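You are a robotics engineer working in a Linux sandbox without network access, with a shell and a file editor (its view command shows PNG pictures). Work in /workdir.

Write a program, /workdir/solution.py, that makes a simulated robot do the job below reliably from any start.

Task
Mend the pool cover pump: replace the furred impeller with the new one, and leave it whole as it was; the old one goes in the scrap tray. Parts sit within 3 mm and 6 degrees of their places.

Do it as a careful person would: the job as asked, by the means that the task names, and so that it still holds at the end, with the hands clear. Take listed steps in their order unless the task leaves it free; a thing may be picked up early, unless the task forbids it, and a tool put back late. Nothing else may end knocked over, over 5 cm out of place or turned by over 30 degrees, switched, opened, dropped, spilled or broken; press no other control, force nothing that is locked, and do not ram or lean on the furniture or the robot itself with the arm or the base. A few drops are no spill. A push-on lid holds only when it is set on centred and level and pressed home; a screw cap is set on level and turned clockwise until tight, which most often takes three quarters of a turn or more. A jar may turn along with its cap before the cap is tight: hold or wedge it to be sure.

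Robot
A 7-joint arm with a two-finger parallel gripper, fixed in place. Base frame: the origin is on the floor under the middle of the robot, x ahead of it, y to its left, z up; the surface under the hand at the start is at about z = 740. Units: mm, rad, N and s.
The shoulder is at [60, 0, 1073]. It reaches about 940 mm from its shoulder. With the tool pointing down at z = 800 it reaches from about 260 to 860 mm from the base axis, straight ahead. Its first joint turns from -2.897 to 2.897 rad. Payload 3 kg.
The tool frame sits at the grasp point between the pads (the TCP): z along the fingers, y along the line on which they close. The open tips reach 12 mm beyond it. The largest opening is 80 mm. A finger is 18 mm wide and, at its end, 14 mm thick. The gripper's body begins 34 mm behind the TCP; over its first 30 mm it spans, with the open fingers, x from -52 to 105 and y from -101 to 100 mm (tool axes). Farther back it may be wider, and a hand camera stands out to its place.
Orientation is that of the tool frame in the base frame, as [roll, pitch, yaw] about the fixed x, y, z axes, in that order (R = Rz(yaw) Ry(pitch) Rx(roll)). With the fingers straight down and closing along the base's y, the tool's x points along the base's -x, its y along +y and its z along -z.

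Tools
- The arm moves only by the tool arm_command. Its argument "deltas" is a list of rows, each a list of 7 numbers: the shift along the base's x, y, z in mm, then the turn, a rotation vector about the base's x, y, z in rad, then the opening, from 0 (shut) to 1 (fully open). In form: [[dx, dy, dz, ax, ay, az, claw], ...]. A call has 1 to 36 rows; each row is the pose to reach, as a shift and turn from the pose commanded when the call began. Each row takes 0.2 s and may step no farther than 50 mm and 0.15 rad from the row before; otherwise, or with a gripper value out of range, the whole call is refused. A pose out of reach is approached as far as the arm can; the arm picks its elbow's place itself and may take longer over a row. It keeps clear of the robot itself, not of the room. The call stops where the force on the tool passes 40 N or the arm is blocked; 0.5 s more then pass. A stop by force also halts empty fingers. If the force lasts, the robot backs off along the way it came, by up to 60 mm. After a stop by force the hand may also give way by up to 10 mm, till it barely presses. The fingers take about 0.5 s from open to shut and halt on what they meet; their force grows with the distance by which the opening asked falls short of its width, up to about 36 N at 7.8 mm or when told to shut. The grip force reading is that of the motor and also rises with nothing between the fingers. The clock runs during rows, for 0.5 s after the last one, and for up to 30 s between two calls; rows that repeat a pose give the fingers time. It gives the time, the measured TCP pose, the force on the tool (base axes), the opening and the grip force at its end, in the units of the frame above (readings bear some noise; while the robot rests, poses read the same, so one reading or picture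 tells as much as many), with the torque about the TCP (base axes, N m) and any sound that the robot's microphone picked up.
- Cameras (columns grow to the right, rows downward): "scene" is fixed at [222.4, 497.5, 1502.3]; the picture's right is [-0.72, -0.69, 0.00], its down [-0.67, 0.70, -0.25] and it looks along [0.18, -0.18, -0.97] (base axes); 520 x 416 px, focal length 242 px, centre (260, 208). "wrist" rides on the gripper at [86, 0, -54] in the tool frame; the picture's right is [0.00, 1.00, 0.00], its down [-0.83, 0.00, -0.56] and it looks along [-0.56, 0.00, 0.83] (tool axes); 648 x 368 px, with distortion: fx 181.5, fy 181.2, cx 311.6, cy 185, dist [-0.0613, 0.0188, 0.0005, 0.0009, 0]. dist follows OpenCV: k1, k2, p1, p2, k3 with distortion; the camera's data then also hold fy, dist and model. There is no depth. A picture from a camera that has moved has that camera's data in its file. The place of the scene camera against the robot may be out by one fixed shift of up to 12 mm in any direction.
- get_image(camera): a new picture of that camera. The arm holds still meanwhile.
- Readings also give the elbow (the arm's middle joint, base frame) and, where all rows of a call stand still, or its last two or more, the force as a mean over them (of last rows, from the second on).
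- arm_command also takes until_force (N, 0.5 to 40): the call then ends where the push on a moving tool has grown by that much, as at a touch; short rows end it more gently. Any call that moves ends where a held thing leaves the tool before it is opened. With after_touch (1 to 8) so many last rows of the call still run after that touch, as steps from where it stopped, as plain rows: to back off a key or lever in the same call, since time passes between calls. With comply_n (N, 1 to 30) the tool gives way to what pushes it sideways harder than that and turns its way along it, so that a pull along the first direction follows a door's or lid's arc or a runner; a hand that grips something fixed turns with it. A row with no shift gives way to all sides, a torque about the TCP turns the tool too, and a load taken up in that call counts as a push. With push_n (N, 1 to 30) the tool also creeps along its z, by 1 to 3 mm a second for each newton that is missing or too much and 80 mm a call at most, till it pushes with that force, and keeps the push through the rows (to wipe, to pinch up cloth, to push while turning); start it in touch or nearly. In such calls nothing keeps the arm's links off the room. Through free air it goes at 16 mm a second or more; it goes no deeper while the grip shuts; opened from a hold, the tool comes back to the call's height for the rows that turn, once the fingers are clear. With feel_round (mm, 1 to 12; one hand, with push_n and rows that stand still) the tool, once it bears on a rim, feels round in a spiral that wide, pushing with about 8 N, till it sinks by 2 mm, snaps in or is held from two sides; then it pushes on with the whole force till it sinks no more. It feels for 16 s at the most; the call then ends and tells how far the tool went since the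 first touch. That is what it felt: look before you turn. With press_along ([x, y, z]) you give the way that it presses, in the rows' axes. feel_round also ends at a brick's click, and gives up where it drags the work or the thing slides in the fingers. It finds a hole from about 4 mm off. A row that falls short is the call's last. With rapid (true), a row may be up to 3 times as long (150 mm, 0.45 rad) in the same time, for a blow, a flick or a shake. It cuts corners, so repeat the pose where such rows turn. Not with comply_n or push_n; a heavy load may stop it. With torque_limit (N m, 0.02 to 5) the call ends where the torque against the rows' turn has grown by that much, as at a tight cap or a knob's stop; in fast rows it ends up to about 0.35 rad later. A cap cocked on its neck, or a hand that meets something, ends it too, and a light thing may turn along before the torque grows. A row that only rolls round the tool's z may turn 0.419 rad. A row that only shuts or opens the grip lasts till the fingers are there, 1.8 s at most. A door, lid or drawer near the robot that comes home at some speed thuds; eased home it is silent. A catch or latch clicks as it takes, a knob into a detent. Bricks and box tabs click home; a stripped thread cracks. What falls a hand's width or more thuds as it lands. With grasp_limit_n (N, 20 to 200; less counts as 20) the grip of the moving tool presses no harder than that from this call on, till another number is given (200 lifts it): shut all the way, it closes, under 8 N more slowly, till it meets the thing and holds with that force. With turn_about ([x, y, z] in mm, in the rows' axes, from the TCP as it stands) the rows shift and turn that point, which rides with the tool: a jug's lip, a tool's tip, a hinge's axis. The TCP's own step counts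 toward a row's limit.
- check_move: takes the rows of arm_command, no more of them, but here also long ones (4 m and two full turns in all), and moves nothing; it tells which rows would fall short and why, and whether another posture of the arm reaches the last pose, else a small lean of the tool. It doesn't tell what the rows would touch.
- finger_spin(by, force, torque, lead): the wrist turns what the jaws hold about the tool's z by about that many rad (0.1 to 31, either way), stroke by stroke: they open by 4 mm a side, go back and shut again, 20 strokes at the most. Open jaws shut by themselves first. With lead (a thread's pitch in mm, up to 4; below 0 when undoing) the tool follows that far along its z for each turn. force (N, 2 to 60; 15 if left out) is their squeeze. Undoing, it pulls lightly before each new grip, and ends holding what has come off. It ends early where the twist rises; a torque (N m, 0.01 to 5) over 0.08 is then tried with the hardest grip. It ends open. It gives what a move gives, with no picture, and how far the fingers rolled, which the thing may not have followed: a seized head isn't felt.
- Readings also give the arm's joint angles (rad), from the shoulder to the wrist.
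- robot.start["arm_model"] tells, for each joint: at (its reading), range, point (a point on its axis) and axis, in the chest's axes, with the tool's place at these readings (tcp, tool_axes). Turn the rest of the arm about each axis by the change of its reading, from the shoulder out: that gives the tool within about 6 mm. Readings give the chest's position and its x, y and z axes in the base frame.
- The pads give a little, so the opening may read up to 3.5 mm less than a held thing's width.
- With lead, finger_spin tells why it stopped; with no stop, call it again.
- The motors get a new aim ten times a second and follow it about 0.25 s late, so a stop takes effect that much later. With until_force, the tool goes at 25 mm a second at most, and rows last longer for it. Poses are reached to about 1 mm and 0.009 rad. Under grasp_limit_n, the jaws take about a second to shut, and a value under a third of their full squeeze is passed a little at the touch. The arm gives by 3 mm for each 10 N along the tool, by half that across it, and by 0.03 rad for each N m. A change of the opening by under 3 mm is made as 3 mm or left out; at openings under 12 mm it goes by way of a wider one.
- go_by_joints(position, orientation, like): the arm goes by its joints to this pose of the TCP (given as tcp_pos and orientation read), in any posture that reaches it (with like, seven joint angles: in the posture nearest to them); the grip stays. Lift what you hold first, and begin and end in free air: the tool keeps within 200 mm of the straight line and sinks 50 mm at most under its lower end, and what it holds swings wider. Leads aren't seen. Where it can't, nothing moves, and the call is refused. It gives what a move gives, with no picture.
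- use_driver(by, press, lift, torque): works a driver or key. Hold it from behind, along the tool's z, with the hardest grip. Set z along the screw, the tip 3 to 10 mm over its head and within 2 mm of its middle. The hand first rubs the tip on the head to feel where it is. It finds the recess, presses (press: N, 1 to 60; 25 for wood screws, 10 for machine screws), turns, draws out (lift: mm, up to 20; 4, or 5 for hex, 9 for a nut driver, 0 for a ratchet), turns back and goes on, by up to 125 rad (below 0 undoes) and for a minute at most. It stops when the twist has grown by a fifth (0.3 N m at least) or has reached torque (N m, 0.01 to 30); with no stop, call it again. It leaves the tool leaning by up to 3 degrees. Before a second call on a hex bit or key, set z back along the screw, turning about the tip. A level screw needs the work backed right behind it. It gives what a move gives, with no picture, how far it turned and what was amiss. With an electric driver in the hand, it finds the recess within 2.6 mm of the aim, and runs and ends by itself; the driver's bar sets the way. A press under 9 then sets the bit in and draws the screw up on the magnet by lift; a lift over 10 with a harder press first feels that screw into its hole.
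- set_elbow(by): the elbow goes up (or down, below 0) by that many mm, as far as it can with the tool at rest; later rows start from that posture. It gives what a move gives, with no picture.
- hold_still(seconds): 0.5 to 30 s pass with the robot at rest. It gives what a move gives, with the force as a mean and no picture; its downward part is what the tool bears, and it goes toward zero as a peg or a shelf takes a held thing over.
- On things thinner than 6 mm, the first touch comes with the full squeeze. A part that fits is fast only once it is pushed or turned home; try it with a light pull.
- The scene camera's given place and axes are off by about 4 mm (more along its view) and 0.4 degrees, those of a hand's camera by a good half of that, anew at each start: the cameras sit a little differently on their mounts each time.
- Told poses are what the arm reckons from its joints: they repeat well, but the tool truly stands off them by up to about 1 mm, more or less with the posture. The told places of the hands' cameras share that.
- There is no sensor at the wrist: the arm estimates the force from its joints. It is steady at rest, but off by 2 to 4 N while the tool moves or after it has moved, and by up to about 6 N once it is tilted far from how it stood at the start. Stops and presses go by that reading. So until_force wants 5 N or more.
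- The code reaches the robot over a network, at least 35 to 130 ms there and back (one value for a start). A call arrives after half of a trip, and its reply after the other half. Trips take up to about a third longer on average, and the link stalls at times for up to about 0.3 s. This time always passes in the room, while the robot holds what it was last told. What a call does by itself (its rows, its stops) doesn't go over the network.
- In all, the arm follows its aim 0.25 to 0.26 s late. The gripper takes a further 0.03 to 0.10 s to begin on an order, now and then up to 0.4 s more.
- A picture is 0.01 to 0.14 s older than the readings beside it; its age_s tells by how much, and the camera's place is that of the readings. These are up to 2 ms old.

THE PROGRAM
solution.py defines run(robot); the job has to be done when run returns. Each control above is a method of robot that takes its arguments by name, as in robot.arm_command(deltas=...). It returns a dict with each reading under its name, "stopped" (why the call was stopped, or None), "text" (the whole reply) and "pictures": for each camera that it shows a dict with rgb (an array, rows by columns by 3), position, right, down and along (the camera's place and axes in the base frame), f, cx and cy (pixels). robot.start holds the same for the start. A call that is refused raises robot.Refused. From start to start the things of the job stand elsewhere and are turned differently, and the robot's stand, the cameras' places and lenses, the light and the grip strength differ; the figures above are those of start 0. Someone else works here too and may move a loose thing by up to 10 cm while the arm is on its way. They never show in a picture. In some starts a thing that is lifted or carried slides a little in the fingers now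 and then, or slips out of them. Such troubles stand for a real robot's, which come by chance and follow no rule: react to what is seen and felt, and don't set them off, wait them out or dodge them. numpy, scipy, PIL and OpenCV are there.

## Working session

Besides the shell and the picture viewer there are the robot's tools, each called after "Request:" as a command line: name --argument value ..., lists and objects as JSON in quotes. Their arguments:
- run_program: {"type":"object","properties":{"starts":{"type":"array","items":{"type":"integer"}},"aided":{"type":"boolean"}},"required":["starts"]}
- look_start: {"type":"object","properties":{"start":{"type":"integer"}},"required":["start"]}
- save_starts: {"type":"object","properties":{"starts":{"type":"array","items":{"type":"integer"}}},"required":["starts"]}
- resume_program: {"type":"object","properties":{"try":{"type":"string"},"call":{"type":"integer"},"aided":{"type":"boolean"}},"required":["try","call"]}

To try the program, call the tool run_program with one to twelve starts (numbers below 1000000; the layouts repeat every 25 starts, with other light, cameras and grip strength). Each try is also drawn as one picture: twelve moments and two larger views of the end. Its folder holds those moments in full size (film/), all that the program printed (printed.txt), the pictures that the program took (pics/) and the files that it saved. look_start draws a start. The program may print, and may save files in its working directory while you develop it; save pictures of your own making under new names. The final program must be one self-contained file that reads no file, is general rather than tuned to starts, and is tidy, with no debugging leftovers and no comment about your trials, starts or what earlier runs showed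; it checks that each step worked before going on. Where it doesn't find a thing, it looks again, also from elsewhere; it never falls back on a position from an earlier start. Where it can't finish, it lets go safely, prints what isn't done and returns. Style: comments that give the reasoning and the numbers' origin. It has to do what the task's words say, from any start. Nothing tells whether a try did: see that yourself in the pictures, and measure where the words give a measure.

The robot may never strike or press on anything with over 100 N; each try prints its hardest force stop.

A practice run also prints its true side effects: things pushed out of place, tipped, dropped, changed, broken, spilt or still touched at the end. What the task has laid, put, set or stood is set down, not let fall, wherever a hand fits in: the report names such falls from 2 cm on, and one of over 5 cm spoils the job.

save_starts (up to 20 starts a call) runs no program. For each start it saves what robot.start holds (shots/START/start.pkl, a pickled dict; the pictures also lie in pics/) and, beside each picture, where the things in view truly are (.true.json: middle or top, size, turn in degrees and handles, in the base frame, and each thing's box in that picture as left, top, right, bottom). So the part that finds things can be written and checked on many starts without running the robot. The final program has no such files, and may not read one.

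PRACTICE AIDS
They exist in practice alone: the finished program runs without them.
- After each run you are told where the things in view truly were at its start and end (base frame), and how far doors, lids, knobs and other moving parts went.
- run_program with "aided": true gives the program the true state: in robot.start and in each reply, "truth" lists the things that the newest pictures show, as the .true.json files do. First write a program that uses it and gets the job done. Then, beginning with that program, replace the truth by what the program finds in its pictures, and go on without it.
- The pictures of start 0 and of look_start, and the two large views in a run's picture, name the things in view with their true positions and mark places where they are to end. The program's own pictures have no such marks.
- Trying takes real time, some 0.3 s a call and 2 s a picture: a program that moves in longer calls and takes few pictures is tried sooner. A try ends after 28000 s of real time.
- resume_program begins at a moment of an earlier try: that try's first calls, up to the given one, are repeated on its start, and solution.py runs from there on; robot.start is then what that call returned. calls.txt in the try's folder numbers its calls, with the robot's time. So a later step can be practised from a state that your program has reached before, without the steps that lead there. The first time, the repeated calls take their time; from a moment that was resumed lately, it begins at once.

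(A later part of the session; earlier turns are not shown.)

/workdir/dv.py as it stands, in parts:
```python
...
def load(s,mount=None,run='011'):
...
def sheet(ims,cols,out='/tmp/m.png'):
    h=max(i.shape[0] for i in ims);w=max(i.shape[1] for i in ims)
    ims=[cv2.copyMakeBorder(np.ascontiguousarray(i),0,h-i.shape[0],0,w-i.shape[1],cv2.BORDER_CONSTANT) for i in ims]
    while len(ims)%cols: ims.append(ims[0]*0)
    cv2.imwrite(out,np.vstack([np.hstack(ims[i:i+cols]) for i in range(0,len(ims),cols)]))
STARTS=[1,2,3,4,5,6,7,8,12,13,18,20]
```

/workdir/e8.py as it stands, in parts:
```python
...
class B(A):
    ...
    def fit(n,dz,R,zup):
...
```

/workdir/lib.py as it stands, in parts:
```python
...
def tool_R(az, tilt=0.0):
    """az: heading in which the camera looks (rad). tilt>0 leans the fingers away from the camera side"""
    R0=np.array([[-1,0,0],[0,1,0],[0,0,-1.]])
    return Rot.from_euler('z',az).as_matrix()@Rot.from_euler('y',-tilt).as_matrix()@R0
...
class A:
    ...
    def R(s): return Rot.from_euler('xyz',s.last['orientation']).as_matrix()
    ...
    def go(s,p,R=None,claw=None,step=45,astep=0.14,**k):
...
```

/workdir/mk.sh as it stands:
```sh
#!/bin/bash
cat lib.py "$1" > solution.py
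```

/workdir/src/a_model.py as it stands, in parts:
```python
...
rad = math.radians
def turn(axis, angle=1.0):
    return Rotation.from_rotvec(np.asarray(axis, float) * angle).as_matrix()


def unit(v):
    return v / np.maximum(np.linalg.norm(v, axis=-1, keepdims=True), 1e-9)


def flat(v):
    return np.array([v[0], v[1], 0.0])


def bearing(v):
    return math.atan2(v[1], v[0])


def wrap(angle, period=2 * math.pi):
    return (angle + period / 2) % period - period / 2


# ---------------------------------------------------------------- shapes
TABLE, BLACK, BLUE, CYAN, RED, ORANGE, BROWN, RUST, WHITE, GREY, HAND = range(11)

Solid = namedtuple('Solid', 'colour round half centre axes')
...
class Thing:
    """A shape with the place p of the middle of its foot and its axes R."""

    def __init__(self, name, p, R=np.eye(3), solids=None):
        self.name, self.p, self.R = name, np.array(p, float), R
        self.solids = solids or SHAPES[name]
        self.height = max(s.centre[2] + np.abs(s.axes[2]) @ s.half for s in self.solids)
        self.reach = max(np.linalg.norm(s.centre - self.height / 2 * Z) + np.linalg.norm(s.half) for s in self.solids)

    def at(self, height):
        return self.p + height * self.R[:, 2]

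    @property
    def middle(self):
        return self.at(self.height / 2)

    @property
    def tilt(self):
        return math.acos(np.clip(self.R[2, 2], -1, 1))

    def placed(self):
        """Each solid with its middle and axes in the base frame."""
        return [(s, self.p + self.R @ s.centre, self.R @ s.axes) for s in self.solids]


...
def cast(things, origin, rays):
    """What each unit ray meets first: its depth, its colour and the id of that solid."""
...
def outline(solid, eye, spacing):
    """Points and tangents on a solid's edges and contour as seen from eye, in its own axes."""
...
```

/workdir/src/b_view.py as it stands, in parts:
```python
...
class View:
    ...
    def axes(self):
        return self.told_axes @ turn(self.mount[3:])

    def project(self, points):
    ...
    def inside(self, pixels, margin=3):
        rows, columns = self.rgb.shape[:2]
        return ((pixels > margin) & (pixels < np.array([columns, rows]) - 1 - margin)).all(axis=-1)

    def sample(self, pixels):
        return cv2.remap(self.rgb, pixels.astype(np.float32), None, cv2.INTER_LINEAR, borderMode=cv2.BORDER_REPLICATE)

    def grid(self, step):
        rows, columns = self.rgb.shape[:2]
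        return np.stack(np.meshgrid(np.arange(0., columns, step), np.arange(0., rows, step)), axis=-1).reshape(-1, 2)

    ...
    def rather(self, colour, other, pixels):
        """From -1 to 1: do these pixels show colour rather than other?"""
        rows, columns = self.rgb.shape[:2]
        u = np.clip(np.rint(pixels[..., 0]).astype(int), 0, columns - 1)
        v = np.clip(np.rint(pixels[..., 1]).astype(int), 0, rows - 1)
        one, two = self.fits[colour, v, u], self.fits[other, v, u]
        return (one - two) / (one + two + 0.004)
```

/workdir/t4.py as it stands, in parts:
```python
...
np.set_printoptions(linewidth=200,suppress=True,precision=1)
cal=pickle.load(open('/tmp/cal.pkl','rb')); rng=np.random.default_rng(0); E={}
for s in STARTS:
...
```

```bash
cd /workdir; export OMP_NUM_THREADS=1 OPENBLAS_NUM_THREADS=1; python - <<'E'
s=open('src/a_model.py').read()
s=s.replace('''    def placed(self):''','''    @property
    def lowest(self):
        def down(solid, up):
            return (solid.half[0] * math.hypot(up[0], up[1]) + solid.half[2] * abs(up[2]) if solid.round
                    else solid.half @ np.abs(up))
        return min(centre[2] - down(solid, axes[2]) for solid, centre, axes in self.placed())

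    def placed(self):''')
s=s.replace("# ---------------------------------------------------------------- shapes\n","# ---------------------------------------------------------------- shapes\nTABLE_Z = 740.0\n")
open('src/a_model.py','w').write(s)
E
cat > src/d_search.py <<'E'


# For each thing: its most telling colour, the height and radius of the patch in that colour, and the tilts
# (degrees) in which it can come to rest, which follow from its outline.
Look = namedtuple('Look', 'colour height radius tilts')
LOOKS = {
    'pump': Look(BLUE, 48, 45, (0,)),
    'tray': Look(RED, 12, 50, (0,)),
    'holder': Look(ORANGE, 10, 30, (0,)),
    'cage': Look(BLACK, 33, 32, (0, 90, 140, 180)),
    'chamber': Look(CYAN, 32, 20, (0, 94, 176)),
    'old impeller': Look(BROWN, 30, 14, (0, 74, 150)),
    'new impeller': Look(BLACK, 14, 9, (0, 74, 150)),
}


def ground(scene, places):
    """The height of whatever lies under each of these places."""
    heights = np.full(len(places), TABLE_Z)
    for thing in scene:
        # Rays from far above are as good as plumb lines.
        sky = thing.p + 1e5 * Z
        depth = cast([thing], sky, unit(np.c_[places[:, :2], heights] - sky))[0]
        heights = np.maximum(heights, sky[2] - depth)
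    return heights


class Backdrop:
    """What a view should show of the known things alone; only a departure from that speaks for one more."""

    def __init__(self, view, scene):
        self.view = view
        rows, columns = view.rgb[::2, ::2].shape[:2]
        depth, colour, _ = cast([*scene, view.hand], view.eye, view.rays(view.grid(2)))
        self.depth, self.colour = depth.reshape(rows, columns), colour.reshape(rows, columns)

    def evidence(self, points, colour):
        """From -1 to 1 for each point: is it there, in that colour? Also whether it is in sight at all."""
        pixels = self.view.project(points)
        u = np.clip(np.rint(pixels[..., 0] / 2).astype(int), 0, self.depth.shape[1] - 1)
        v = np.clip(np.rint(pixels[..., 1] / 2).astype(int), 0, self.depth.shape[0] - 1)
        behind = self.colour[v, u]
        seen = (self.view.inside(pixels) & (behind != HAND)
                & (np.linalg.norm(points - self.view.eye, axis=-1) < self.depth[v, u] + 10))
        return self.view.rather(colour, np.where(seen, behind, TABLE), pixels) * seen, seen


def surface(thing, eye, count):
    """About count by count evenly spread points of what faces the eye, their colours and the area of each."""
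    ahead = unit(thing.middle - eye)
    side = unit(np.cross(ahead, Z + 0.01 * X))
    a, b = (g.reshape(-1, 1) for g in np.meshgrid(*[np.linspace(-thing.reach, thing.reach, count)] * 2))
    rays = unit(thing.middle + a * side + b * np.cross(ahead, side) - eye)
    depth, colour, _ = cast([thing], eye, rays)
    hit = np.isfinite(depth)
    return eye + rays[hit] * depth[hit, None], colour[hit], (2 * thing.reach / count) ** 2


def merit(thing, backdrops, shifts=np.zeros((1, 3)), count=26):
    """The area (square mm, as a mean over the views) that speaks for the thing, at each shift of its place."""
    total = 0
    for backdrop in backdrops:
        points, colours, area = surface(thing, backdrop.view.eye, count)
        total += backdrop.evidence(points + shifts[:, None], colours)[0].sum(axis=1) * area
    return total / len(backdrops)


def agreement(thing, backdrops):
    """How well the visible patches of its telling colour show that colour, and in how many views' worth."""
    good = seen = 0.0
    for backdrop in backdrops:
        points, colours, _ = surface(thing, backdrop.view.eye, 60)
        telling = ~np.isin(colours, (WHITE, GREY))
        evidence, sight = backdrop.evidence(points[telling], colours[telling])
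        good += evidence.sum() / max(len(sight), 1)
        seen += sight.sum() / max(len(sight), 1)
    return good / max(seen, 0.1), seen


def likely_places(name, backdrops, scene, centre, radius, count):
    """Where on the table, round centre, a lone patch of the thing's colour shows in the views."""
    look = LOOKS[name]
    step = min(max(look.radius / 2, 5), 12)
    places = centre[:2] + np.stack(np.meshgrid(*[np.arange(-radius, radius + 1, step)] * 2), axis=-1).reshape(-1, 2)
    places = np.c_[places, ground(scene, places) + look.height]
    score = np.zeros(len(places))
    for backdrop in backdrops:
        ahead = unit(places - backdrop.view.eye)
        side = unit(np.cross(ahead, Z + 0.01 * X))
        ring = np.stack([math.cos(a) * side + math.sin(a) * np.cross(ahead, side) for a in np.arange(6) * rad(60)])
        core = backdrop.evidence(places + 0.55 * look.radius * ring, look.colour)[0].mean(axis=0)
        rim = backdrop.evidence(places + 2.2 * look.radius * ring, look.colour)[0]
        score += np.maximum(core + 0.5, -0.3) * (core != 0) - 1.2 * np.maximum(rim, 0).mean(axis=0)
    found = []
    while len(found) < count and score.max() > 0.3:
        found.append(places[np.argmax(score)])
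        score[np.linalg.norm((places - found[-1])[:, :2], axis=1) < 25 + look.radius] = 0
    return found


def rest_poses(name, place, scene):
    """The thing in each attitude in which it can rest, with the patch of its telling colour over place."""
    turns = {'pump': np.arange(0, 360, 15), 'tray': np.arange(0, 180, 15), 'holder': np.arange(0, 90, 15)}
    floor = ground(scene, place[None])[0]
    for tilt in LOOKS[name].tilts:
        for heading in turns.get(name, np.arange(0, 360, 20) if 0 < tilt < 170 else (0,)):
            thing = Thing(name, np.zeros(3), turn(Z, rad(heading)) @ turn(Y, rad(tilt)))
            patch = next(centre for solid, centre, _ in thing.placed() if solid.colour == LOOKS[name].colour)
            thing.p = flat(place - patch) + (floor - thing.lowest * (tilt > 0)) * Z
            yield thing


def search(name, views, scene, centre, radius):
    """The thing's pose within about radius of centre, or None if the views don't clearly show it."""
    backdrops = [Backdrop(view, scene) for view in views]
    floors = [thing for thing in scene if thing.name in FIXTURES]
    shifts = np.array([(a, b, 0) for a in range(-24, 25, 4) for b in range(-24, 25, 4)], float)
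    found = []
    for place in likely_places(name, backdrops, floors, centre, radius, 4):
        guesses = []
        for thing in rest_poses(name, place, floors):
            merits = merit(thing, backdrops, shifts)
            thing.p += shifts[np.argmax(merits)]
            guesses.append((merits.max(), thing))
        guesses.sort(key=lambda guess: -guess[0])
        for _, thing in guesses[:4] if guesses[0][0] > 0 else ():
            level = name in FIXTURES or thing.tilt < 0.1
            support = fit([thing], scene, views, (8, 8, 1 if name in FIXTURES else 5, *[0.1 if level else 4] * 2, 15))
            match, seen = agreement(thing, backdrops)
            found.append((merit(thing, backdrops, count=60)[0], support, match, seen, thing))
    return found


FIXTURES = ('pump', 'tray', 'holder')
E
cat > t5.py <<'E'
from dv import *
import time
np.set_printoptions(linewidth=200,suppress=True,precision=0)
for s in STARTS:
    V=load(s); vs=[v for v in V if v.tag=='survey']; T=vs[0].T; scene=[]; T.update({k:t for v in vs for k,t in v.T.items()})
    for k in ('pump','tray','holder','new impeller'):
        t=time.time(); F=search(k,vs,scene,np.array([480,520,740.]),420); F.sort(key=lambda f:-f[0]*f[1])
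        b=F[0][-1]; oth=[f for f in F if np.linalg.norm(f[-1].middle-b.middle)>40]
        d=lambda f:'m %4d sup %.2f match %.2f seen %.1f'%f[:4]
        print(s,k[:4],d(F[0]),'err',b.middle-(T[k].centre if 'imp' in k else T[k].middle),'yaw %d tilt %d'%(np.degrees(wrap(bearing(b.R[:,0])-bearing(T[k].R[:,0]),{'pump':2,'tray':1,'holder':.5}.get(k,1/3)*np.pi)),np.degrees(b.tilt)),'|',d(oth[0]) if oth else '','%.1fs'%(time.time()-t))
        scene.append(b)
        if k=='pump': scene.append(Thing('cage',b.at(88),b.R))
E
python t5.py
```

```text
1 pump m 9978 sup 0.70 match 0.77 seen 3.0 err [ 1. -2.  1.] yaw 0 tilt 0 | m 4008 sup 0.53 match 0.36 seen 2.9 1.8s
1 tray m 9018 sup 0.88 match 0.84 seen 2.8 err [ 2. -1. -0.] yaw 0 tilt 0 |  0.9s
1 hold m 3470 sup 0.88 match 0.91 seen 3.0 err [ 1. -1.  1.] yaw 0 tilt 0 | m  608 sup 0.47 match 0.19 seen 3.0 0.7s
1 new  m  419 sup 0.92 match 0.54 seen 2.0 err [-2. -1.  3.] yaw 1 tilt 0 | m  644 sup 0.56 match 0.59 seen 3.0 2.1s
2 pump m 8642 sup 0.75 match 0.73 seen 2.8 err [-4. -1. -0.] yaw 0 tilt 0 | m 5348 sup 0.55 match 0.55 seen 2.3 1.7s
2 tray m 9302 sup 0.89 match 0.86 seen 2.9 err [-2.  0. -0.] yaw 0 tilt 0 | m 4010 sup 0.19 match 0.37 seen 2.9 1.2s
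2 hold m 3825 sup 0.86 match 0.96 seen 3.0 err [-2.  1. -0.] yaw 0 tilt 0 | m   56 sup 0.47 match 0.02 seen 2.5 0.7s
2 new  m  728 sup 0.89 match 0.58 seen 3.0 err [-2. -0.  0.] yaw 4 tilt 0 | m  783 sup 0.60 match -0.85 seen 1.0 2.1s
3 pump m 9570 sup 0.69 match 0.76 seen 3.0 err [ 3. -2. -0.] yaw 0 tilt 0 | m 6165 sup 0.55 match 0.57 seen 2.6 1.5s
3 tray m 8631 sup 0.91 match 0.82 seen 2.8 err [ 4. -0. -2.] yaw 0 tilt 0 |  1.1s
3 hold m 3865 sup 0.89 match 0.96 seen 3.0 err [ 4. -1. -1.] yaw 0 tilt 0 | m  413 sup 0.36 match 0.15 seen 2.8 0.7s
3 new  m  882 sup 0.54 match 0.72 seen 3.0 err [ 83. 512.  -1.] yaw 8 tilt 147 | m  744 sup 0.60 match 0.58 seen 2.1 2.1s
4 pump m 9496 sup 0.70 match 0.75 seen 3.0 err [ 1.  2. -2.] yaw 0 tilt 0 | m 7468 sup 0.48 match 0.66 seen 2.8 1.7s
4 tray m 7630 sup 0.76 match 0.80 seen 2.6 err [ 0.  2. -3.] yaw 0 tilt 0 | m 1054 sup 0.13 match 0.11 seen 2.8 0.9s
4 hold m 4031 sup 0.90 match 0.98 seen 3.0 err [ 2.  2. -1.] yaw 1 tilt 0 | m  215 sup 0.42 match 0.07 seen 3.0 0.7s
4 new  m  981 sup 0.75 match 0.77 seen 3.0 err [ 3.  3. -2.] yaw -3 tilt 72 | m  605 sup 0.53 match 0.69 seen 3.0 2.1s
5 pump m 11109 sup 0.72 match 0.88 seen 3.0 err [-2. -0.  0.] yaw 0 tilt 0 | m 4624 sup 0.51 match 0.42 seen 2.8 1.7s
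5 tray m 7667 sup 0.88 match 0.80 seen 2.6 err [-1. -1. -1.] yaw 0 tilt 0 |  1.2s
5 hold m 3685 sup 0.85 match 0.96 seen 3.0 err [-4. -1. -1.] yaw 0 tilt 0 | m  169 sup 0.48 match 0.05 seen 3.0 0.7s
5 new  m  817 sup 0.54 match 0.85 seen 3.0 err [132. 264.   2.] yaw -22 tilt 146 | m  351 sup 0.79 match 0.44 seen 3.0 2.0s
6 pump m 10482 sup 0.71 match 0.82 seen 3.0 err [-0. -3. -1.] yaw 0 tilt 0 | m 3079 sup 0.61 match 0.46 seen 1.8 1.6s
6 tray m 8282 sup 0.90 match 0.80 seen 2.8 err [ 1. -2. -3.] yaw 0 tilt 0 | m 3129 sup 0.19 match 0.30 seen 2.8 1.1s
6 hold m 3540 sup 0.83 match 0.96 seen 3.0 err [-2. -4. -0.] yaw -2 tilt 0 | m  122 sup 0.42 match 0.06 seen 1.9 0.6s
6 new  m  495 sup 0.84 match 0.68 seen 3.0 err [-0. -4. -1.] yaw 0 tilt 0 | m  471 sup 0.67 match 0.57 seen 2.0 2.1s
7 pump m 9901 sup 0.73 match 0.79 seen 2.9 err [ 2. -0. -2.] yaw 0 tilt 0 | m 6764 sup 0.40 match 0.64 seen 2.6 1.7s
7 tray m 10009 sup 0.84 match 0.86 seen 3.0 err [ 3.  1. -2.] yaw 0 tilt 0 | m 4109 sup 0.30 match 0.39 seen 2.9 0.9s
7 hold m 3836 sup 0.85 match 0.96 seen 3.0 err [ 1. -0. -1.] yaw 0 tilt 0 | m   21 sup 0.48 match 0.01 seen 1.6 0.6s
7 new  m 1060 sup 0.84 match 0.75 seen 3.0 err [ 3.  1. -3.] yaw -10 tilt 0 | m  897 sup 0.55 match 0.49 seen 2.0 2.1s
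8 pump m 10879 sup 0.70 match 0.84 seen 3.0 err [ 1. -4. -1.] yaw 0 tilt 0 | m 5140 sup 0.51 match 0.51 seen 2.7 1.7s
8 tray m 8807 sup 0.85 match 0.83 seen 2.8 err [ 4. -4. -2.] yaw 0 tilt 0 |  1.1s
8 hold m 3698 sup 0.89 match 0.96 seen 3.0 err [ 1. -5.  0.] yaw 0 tilt 0 | m  170 sup 0.46 match 0.06 seen 2.6 0.7s
8 new  m  773 sup 0.47 match 0.58 seen 3.0 err [133. 335.   2.] yaw 3 tilt 0 | m  358 sup 0.86 match 0.71 seen 3.0 2.0s
12 pump m 10950 sup 0.70 match 0.88 seen 3.0 err [ 3.  1. -0.] yaw 0 tilt 0 | m 7244 sup 0.34 match 0.59 seen 2.9 1.7s
12 tray m 10749 sup 0.91 match 0.87 seen 3.0 err [ 1.  2. -2.] yaw 0 tilt 0 |  0.7s
12 hold m 3683 sup 0.85 match 0.97 seen 3.0 err [2. 1. 0.] yaw 0 tilt 0 | m   52 sup 0.60 match 0.03 seen 1.8 0.5s
12 new  m 1088 sup 0.80 match 0.72 seen 3.0 err [3. 1. 0.] yaw -2 tilt 0 | m  839 sup 0.49 match 0.64 seen 2.7 2.1s
13 pump m 10792 sup 0.74 match 0.86 seen 3.0 err [ 2.  1. -0.] yaw 0 tilt 0 | m 5688 sup 0.37 match 0.53 seen 2.7 1.7s
13 tray m 10874 sup 0.93 match 0.87 seen 3.0 err [ 2.  3. -2.] yaw 0 tilt 0 |  0.9s
13 hold m 3133 sup 0.82 match 0.78 seen 3.0 err [ 2.  1. -0.] yaw 0 tilt 0 | m   19 sup 0.61 match 0.01 seen 1.6 0.5s
13 new  m  926 sup 0.81 match 0.07 seen 3.0 err [ 2.  1. -0.] yaw -12 tilt 0 | m  769 sup 0.61 match -0.00 seen 2.0 1.9s
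18 pump m 10697 sup 0.74 match 0.83 seen 3.0 err [-0.  4. -0.] yaw 0 tilt 0 | m 3450 sup 0.35 match 0.35 seen 2.7 1.6s
18 tray m 6928 sup 0.87 match 0.78 seen 2.4 err [-2.  4. -1.] yaw 0 tilt 0 |  0.9sTraceback (most recent call last):
  File "/workdir/t5.py", line 10, in <module>
    print(s,k[:4],d(F[0]),'err',b.middle-(T[k].centre if 'imp' in k else T[k].middle),'yaw %d tilt %d'%(np.degrees(wrap(bearing(b.R[:,0])-bearing(T[k].R[:,0]),{'pump':2,'tray':1,'holder':.5}.get(k,1/3)*np.pi)),np.degrees(b.tilt)),'|',d(oth[0]) if oth else '','%.1fs'%(time.time()-t))
                                                                         ~^^^
KeyError: 'holder'
```

```bash
cd /workdir; export OMP_NUM_THREADS=1 OPENBLAS_NUM_THREADS=1; cat > t6.py <<'E'
from dv import *
cal=pickle.load(open('/tmp/cal.pkl','rb')); ims=[]
for s in STARTS:
    V=load(s,cal[s][0].copy()); v=V[2]
    U,W=np.meshgrid(np.arange(1200,500,-2.),np.arange(-450,450,2.),indexing='ij')
    P=np.stack([(U+W)*.7071,(U-W)*.7071,740+0*U],-1)
    im=v.sample(v.project(P)).astype(np.uint8)[:,:,::-1].copy()
    for u in range(600,1200,100): im[(1200-u)//2,::6]=(0,0,255); cv2.putText(im,str(u),(0,(1200-u)//2),0,.4,(0,0,255))
    for w in range(-400,450,200): im[::6,(w+450)//2]=(0,0,255)
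    p=cal[s][1]; cv2.circle(im,(int(((p[0]-p[1])*.7071+450)/2),int((1200-(p[0]+p[1])*.7071)/2)),4,(0,255,0),-1); cv2.putText(im,str(s),(400,340),0,.7,(0,0,0))
    ims.append(im)
sheet(ims,4)
E
python t6.py
```

```text
(no output)
```

View /tmp/m.png

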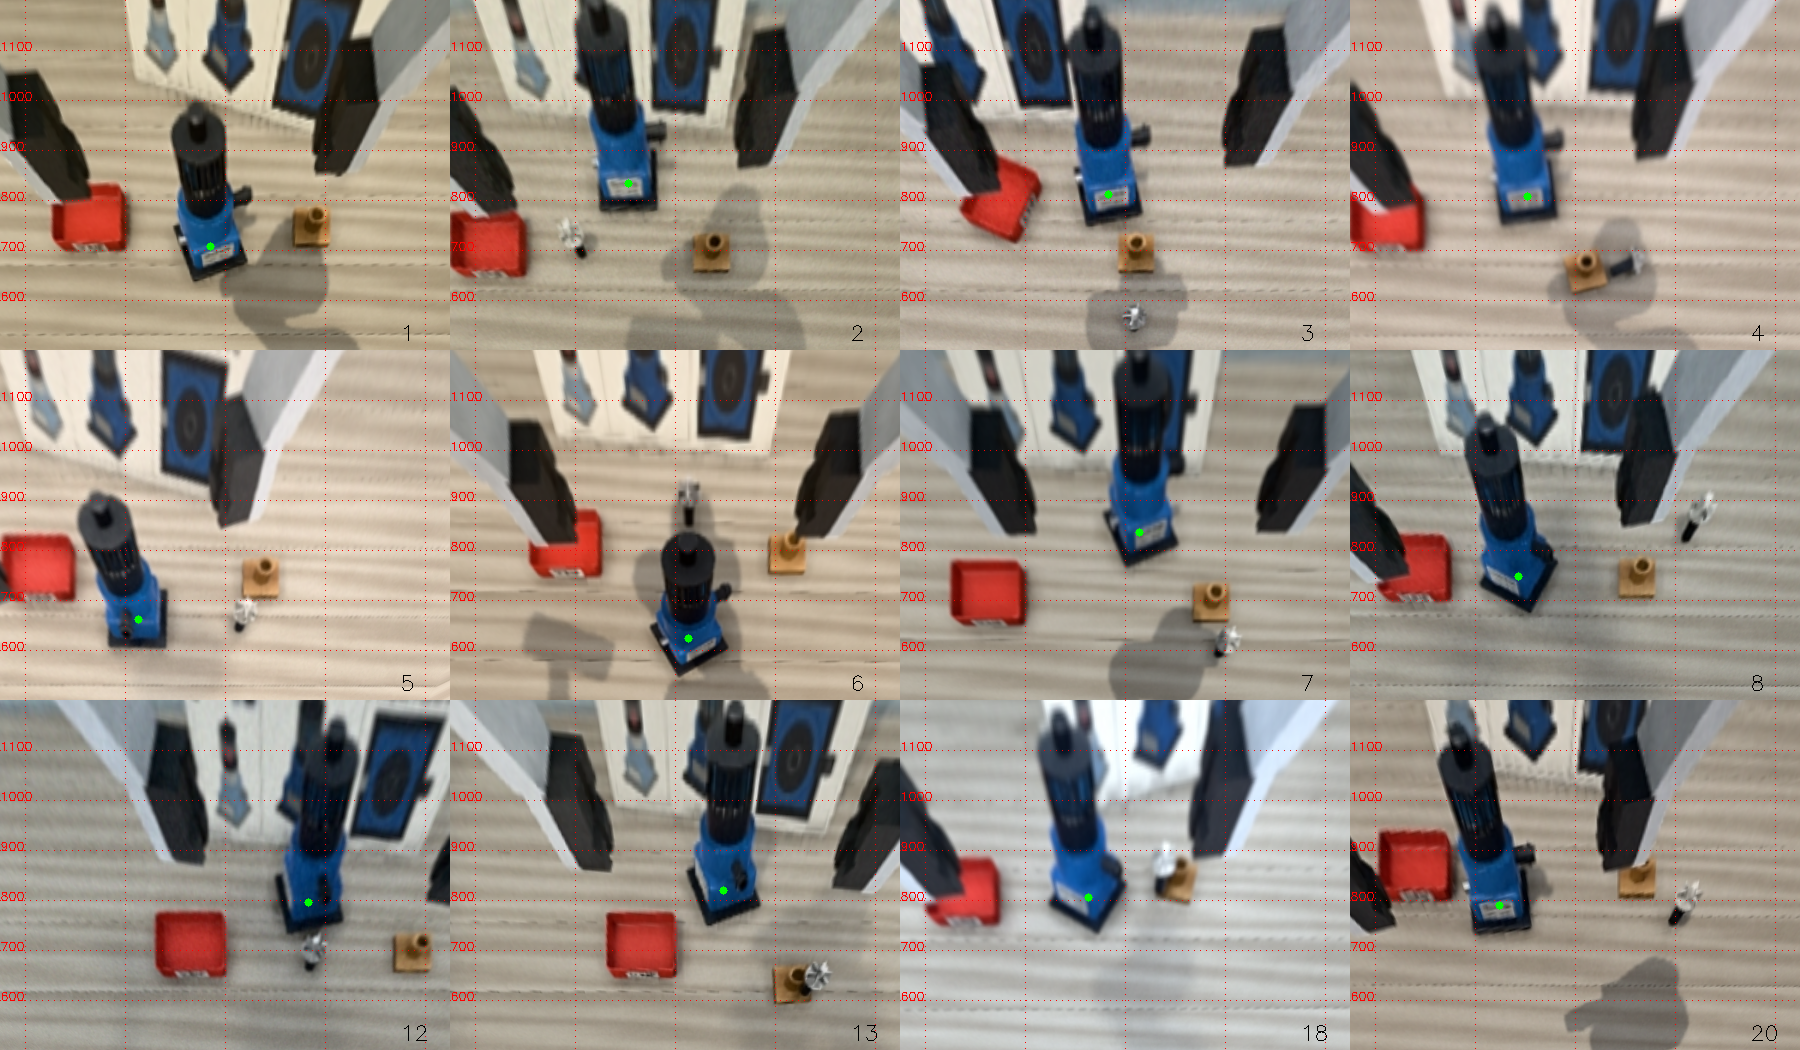

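```bash
cd /workdir; export OMP_NUM_THREADS=1 OPENBLAS_NUM_THREADS=1; cat > t7.py <<'E'
from dv import *
from scipy.optimize import minimize
cal=pickle.load(open('/tmp/cal.pkl','rb')); ims=[]
for s,(u0,w0,y0) in ((2,(975,-110,-9)),(6,(1005,-20,-6))):
    V=load(s,cal[s][0].copy()); vs=[V[i] for i in (2,4,5,6,8,9,14,20)]
    def plane(x,a,b):
        R=turn(Z,rad(45+y0*0+x[1]))@turn(Y,rad(x[2])); o=np.array([(u0+x[0]+w0)*.7071,(u0+x[0]-w0)*.7071,740])
        return o+a[...,None]*-R[:,1]+b[...,None]*R[:,2]
    A,B=np.meshgrid(np.arange(-200,200,3.),np.arange(10,200,3.))
    def stack(x,A,B):
        P=plane(x,A,B); out=[]
        for v in vs:
            px=v.project(P); im=v.sample(px); c=cast([*v.T.values(),v.hand],v.eye,unit(P-v.eye).reshape(-1,3))[1].reshape(A.shape)
            im=im/np.percentile(im,80); im[(c!=0)|~v.inside(px)]=np.nan; out.append(im)
        return np.array(out)
    def cost(x):
        S=stack(x,A[::2,::2],B[::2,::2]).mean(-1); n=np.isfinite(S).sum(0); return np.nanmean(np.nanstd(S[:,n>2],axis=0))
    best=min(((cost([a,b,c]),[a,b,c]) for a in(-15,0,15) for b in (y0-3,y0,y0+3) for c in (10,18,26,34)))
    r=minimize(cost,best[1],method='Nelder-Mead',options=dict(initial_simplex=np.array(best[1])+np.vstack([np.zeros(3),np.diag([6,2,4])]),xatol=.1,fatol=1e-5)); print(s,r.x,r.fun)
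    A2,B2=np.meshgrid(np.arange(-250,250,.6),np.arange(330,-20,-.6))
    im=np.nan_to_num(np.nanmedian(stack(r.x,A2,B2),0)*200).clip(0,255).astype(np.uint8)[:,:,::-1].copy()
    for a in range(-200,250,50): im[::5,int((a+250)/.6)]=(0,0,255); cv2.putText(im,str(a),(int((a+250)/.6),10),0,.4,(0,0,255))
    for b in range(0,330,50): im[int((330-b)/.6),::5]=(0,0,255); cv2.putText(im,str(b),(0,int((330-b)/.6)),0,.4,(0,0,255))
    ims.append(im)
sheet(ims,2)
E
python t7.py 2>&1 | grep -v -i warn | tail -5
```

```text
  im=np.nan_to_num(np.nanmedian(stack(r.x,A2,B2),0)*200).clip(0,255).astype(np.uint8)[:,:,::-1].copy()
2 [-14.40131791  -5.65354358  27.25013775] 0.04206790775060654
6 [16.20491835 -4.45761522 22.96256328] 0.02148587815463543
```

View /tmp/m.png

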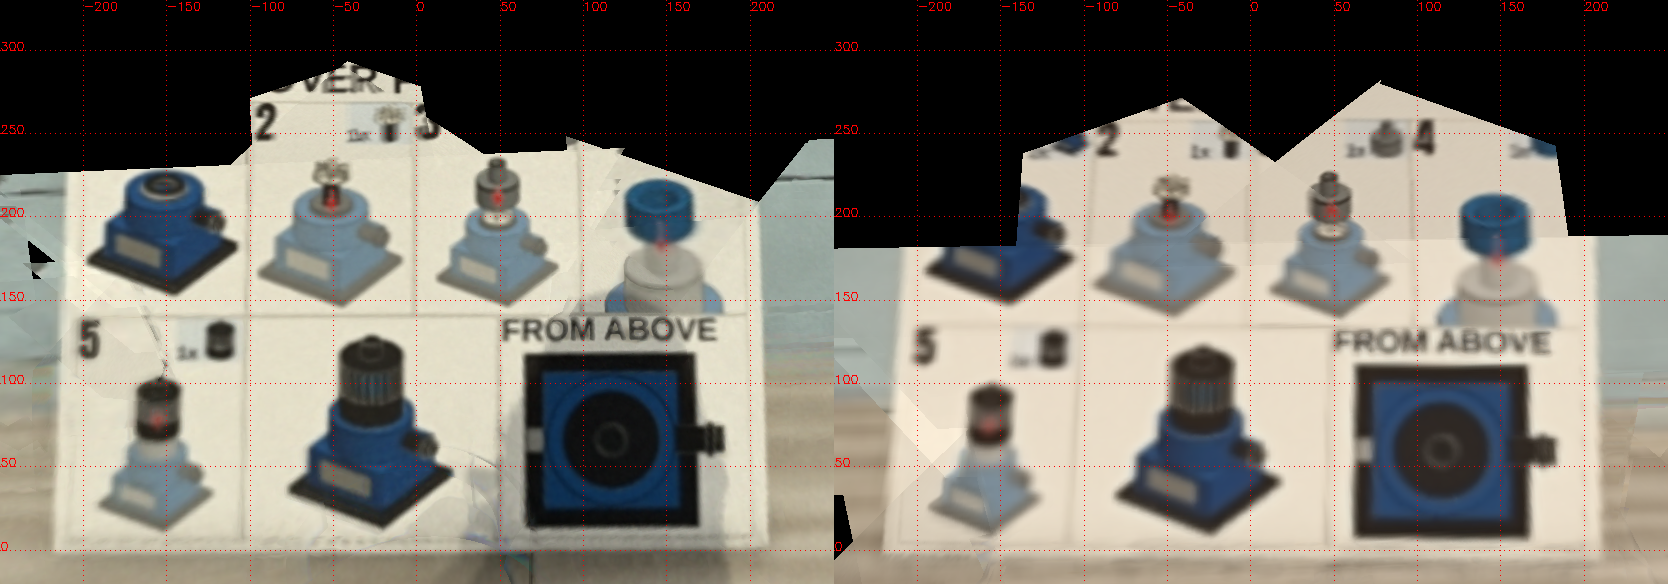

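```bash
cd /workdir; cat > e10.py <<'E'
def run(robot):
    a=A(robot)
    for rows in ([[0,0,-100,0,0,0,1]],[[100,100,-100,0,0,0,1],[600,300,-100,0,0,0,1]],[[0,0,0,0,0,-1.5,1],[0,0,0,0,0,-3,1]]):
        r=robot.check_move(deltas=rows); print({k:v for k,v in r.items() if k!='pictures'})
    a.go([450,300,900],tool_R(1.57+.7,-.9)); print({k:v for k,v in a.last.items() if k!='pictures'}, a.last['pictures'].keys() if 'pictures' in a.last else None)
E
./mk.sh e10.py
```

```text
(no output)
```

Request:
run_program --starts '[0]'

```text
start 0: the program ran to its end; ended at 4 s after 4 calls; force stops 0; side effects: none; picture: runs/013_start0/film.png
truly, at the start (base frame, mm): pool cover pump middle [449.0, 645.0, 787.0], turned 11.0 degrees; new impeller middle [276.0, 437.0, 770.0], turned -153.0 degrees; filter foam middle [440.0, 644.0, 874.0], turned 11.0 degrees; pump chamber middle [440.0, 644.0, 858.0], turned 11.0 degrees; strainer cage middle [440.0, 644.0, 871.0], turned 11.0 degrees; scrap top [240.0, 750.0, 744.0], turned -45.0 degrees; impeller holder middle [537.0, 439.0, 756.0], turned -45.0 degrees
truly, at the end (base frame, mm): pool cover pump middle [449.0, 645.0, 787.0], turned 11.0 degrees; new impeller middle [276.0, 437.0, 770.0], turned -153.0 degrees; strainer cage middle [440.0, 644.0, 871.0], turned 11.0 degrees; scrap top [240.0, 750.0, 744.0], turned -45.0 degrees; impeller holder middle [537.0, 439.0, 756.0], turned -45.0 degrees
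{'stopped': None, 'text': 'every row is in reach', 'every row is in reach': ''}
{'stopped': None, 'text': 'would fall short: row 2 (row 2: the arm is stretched; short by 291.0 mm and 0.0 rad; no clear posture reaches the last pose from here)', 'would fall short': 'row 2 (row 2: the arm is stretched; short by 291.0 mm and 0.0 rad; no clear posture reaches the last pose from here)'}
{'stopped': None, 'text': 'would fall short: row 2 (row 2: joint 2, 7 at its end (1 is at the shoulder); short by 1.0 mm and 0.436 rad; another posture of the arm reaches the last pose)', 'would fall short': 'row 2 (row 2: joint 2, 7 at its end (1 is at the shoulder); short by 1.0 mm and 0.436 rad; another posture of the arm reaches the last pose)'}
{'stopped': None, 'text': "clock: 4.2\ntcp_pos: [450.6, 300.2, 900.0]\norientation: [3.136, -0.902, -0.866]\nft_force: [0.7, 0.1, -0.9]\ntorque: [0.0, 0.4, -0.21]\nfinger_gap: 80.1\ngrip_force: 0.0\njoint angles: [0.7, 0.284, 0.225, 2.264, -1.049, 1.187, -0.628]\nelbow: [175.1, 121.1, 1353.8]\njoints allow a turn about the tool's z of: [2.618, -2.967]\nchest position: [0.0, -0.1, 1072.9]\nchest axes: [[1.0, 0.0, 0.0], [0.0, 1.0, 0.0], [0.0, 0.0, 1.0]]", 'clock': 4.2, 'tcp_pos': [450.6, 300.2, 900.0], 'orientation': [3.136, -0.902, -0.866], 'ft_force': [0.7, 0.1, -0.9], 'torque': [0.0, 0.4, -0.21], 'finger_gap': 80.1, 'grip_force': 0.0, 'joint angles': [0.7, 0.284, 0.225, 2.264, -1.049, 1.187, -0.628], 'elbow': [175.1, 121.1, 1353.8], "joints allow a turn about the tool's z of": [2.618, -2.967], 'chest position': [0.0, -0.1, 1072.9], 'chest axes': [[1.0, 0.0, 0.0], [0.0, 1.0, 0.0], [0.0, 0.0, 1.0]]} dict_keys([])
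```

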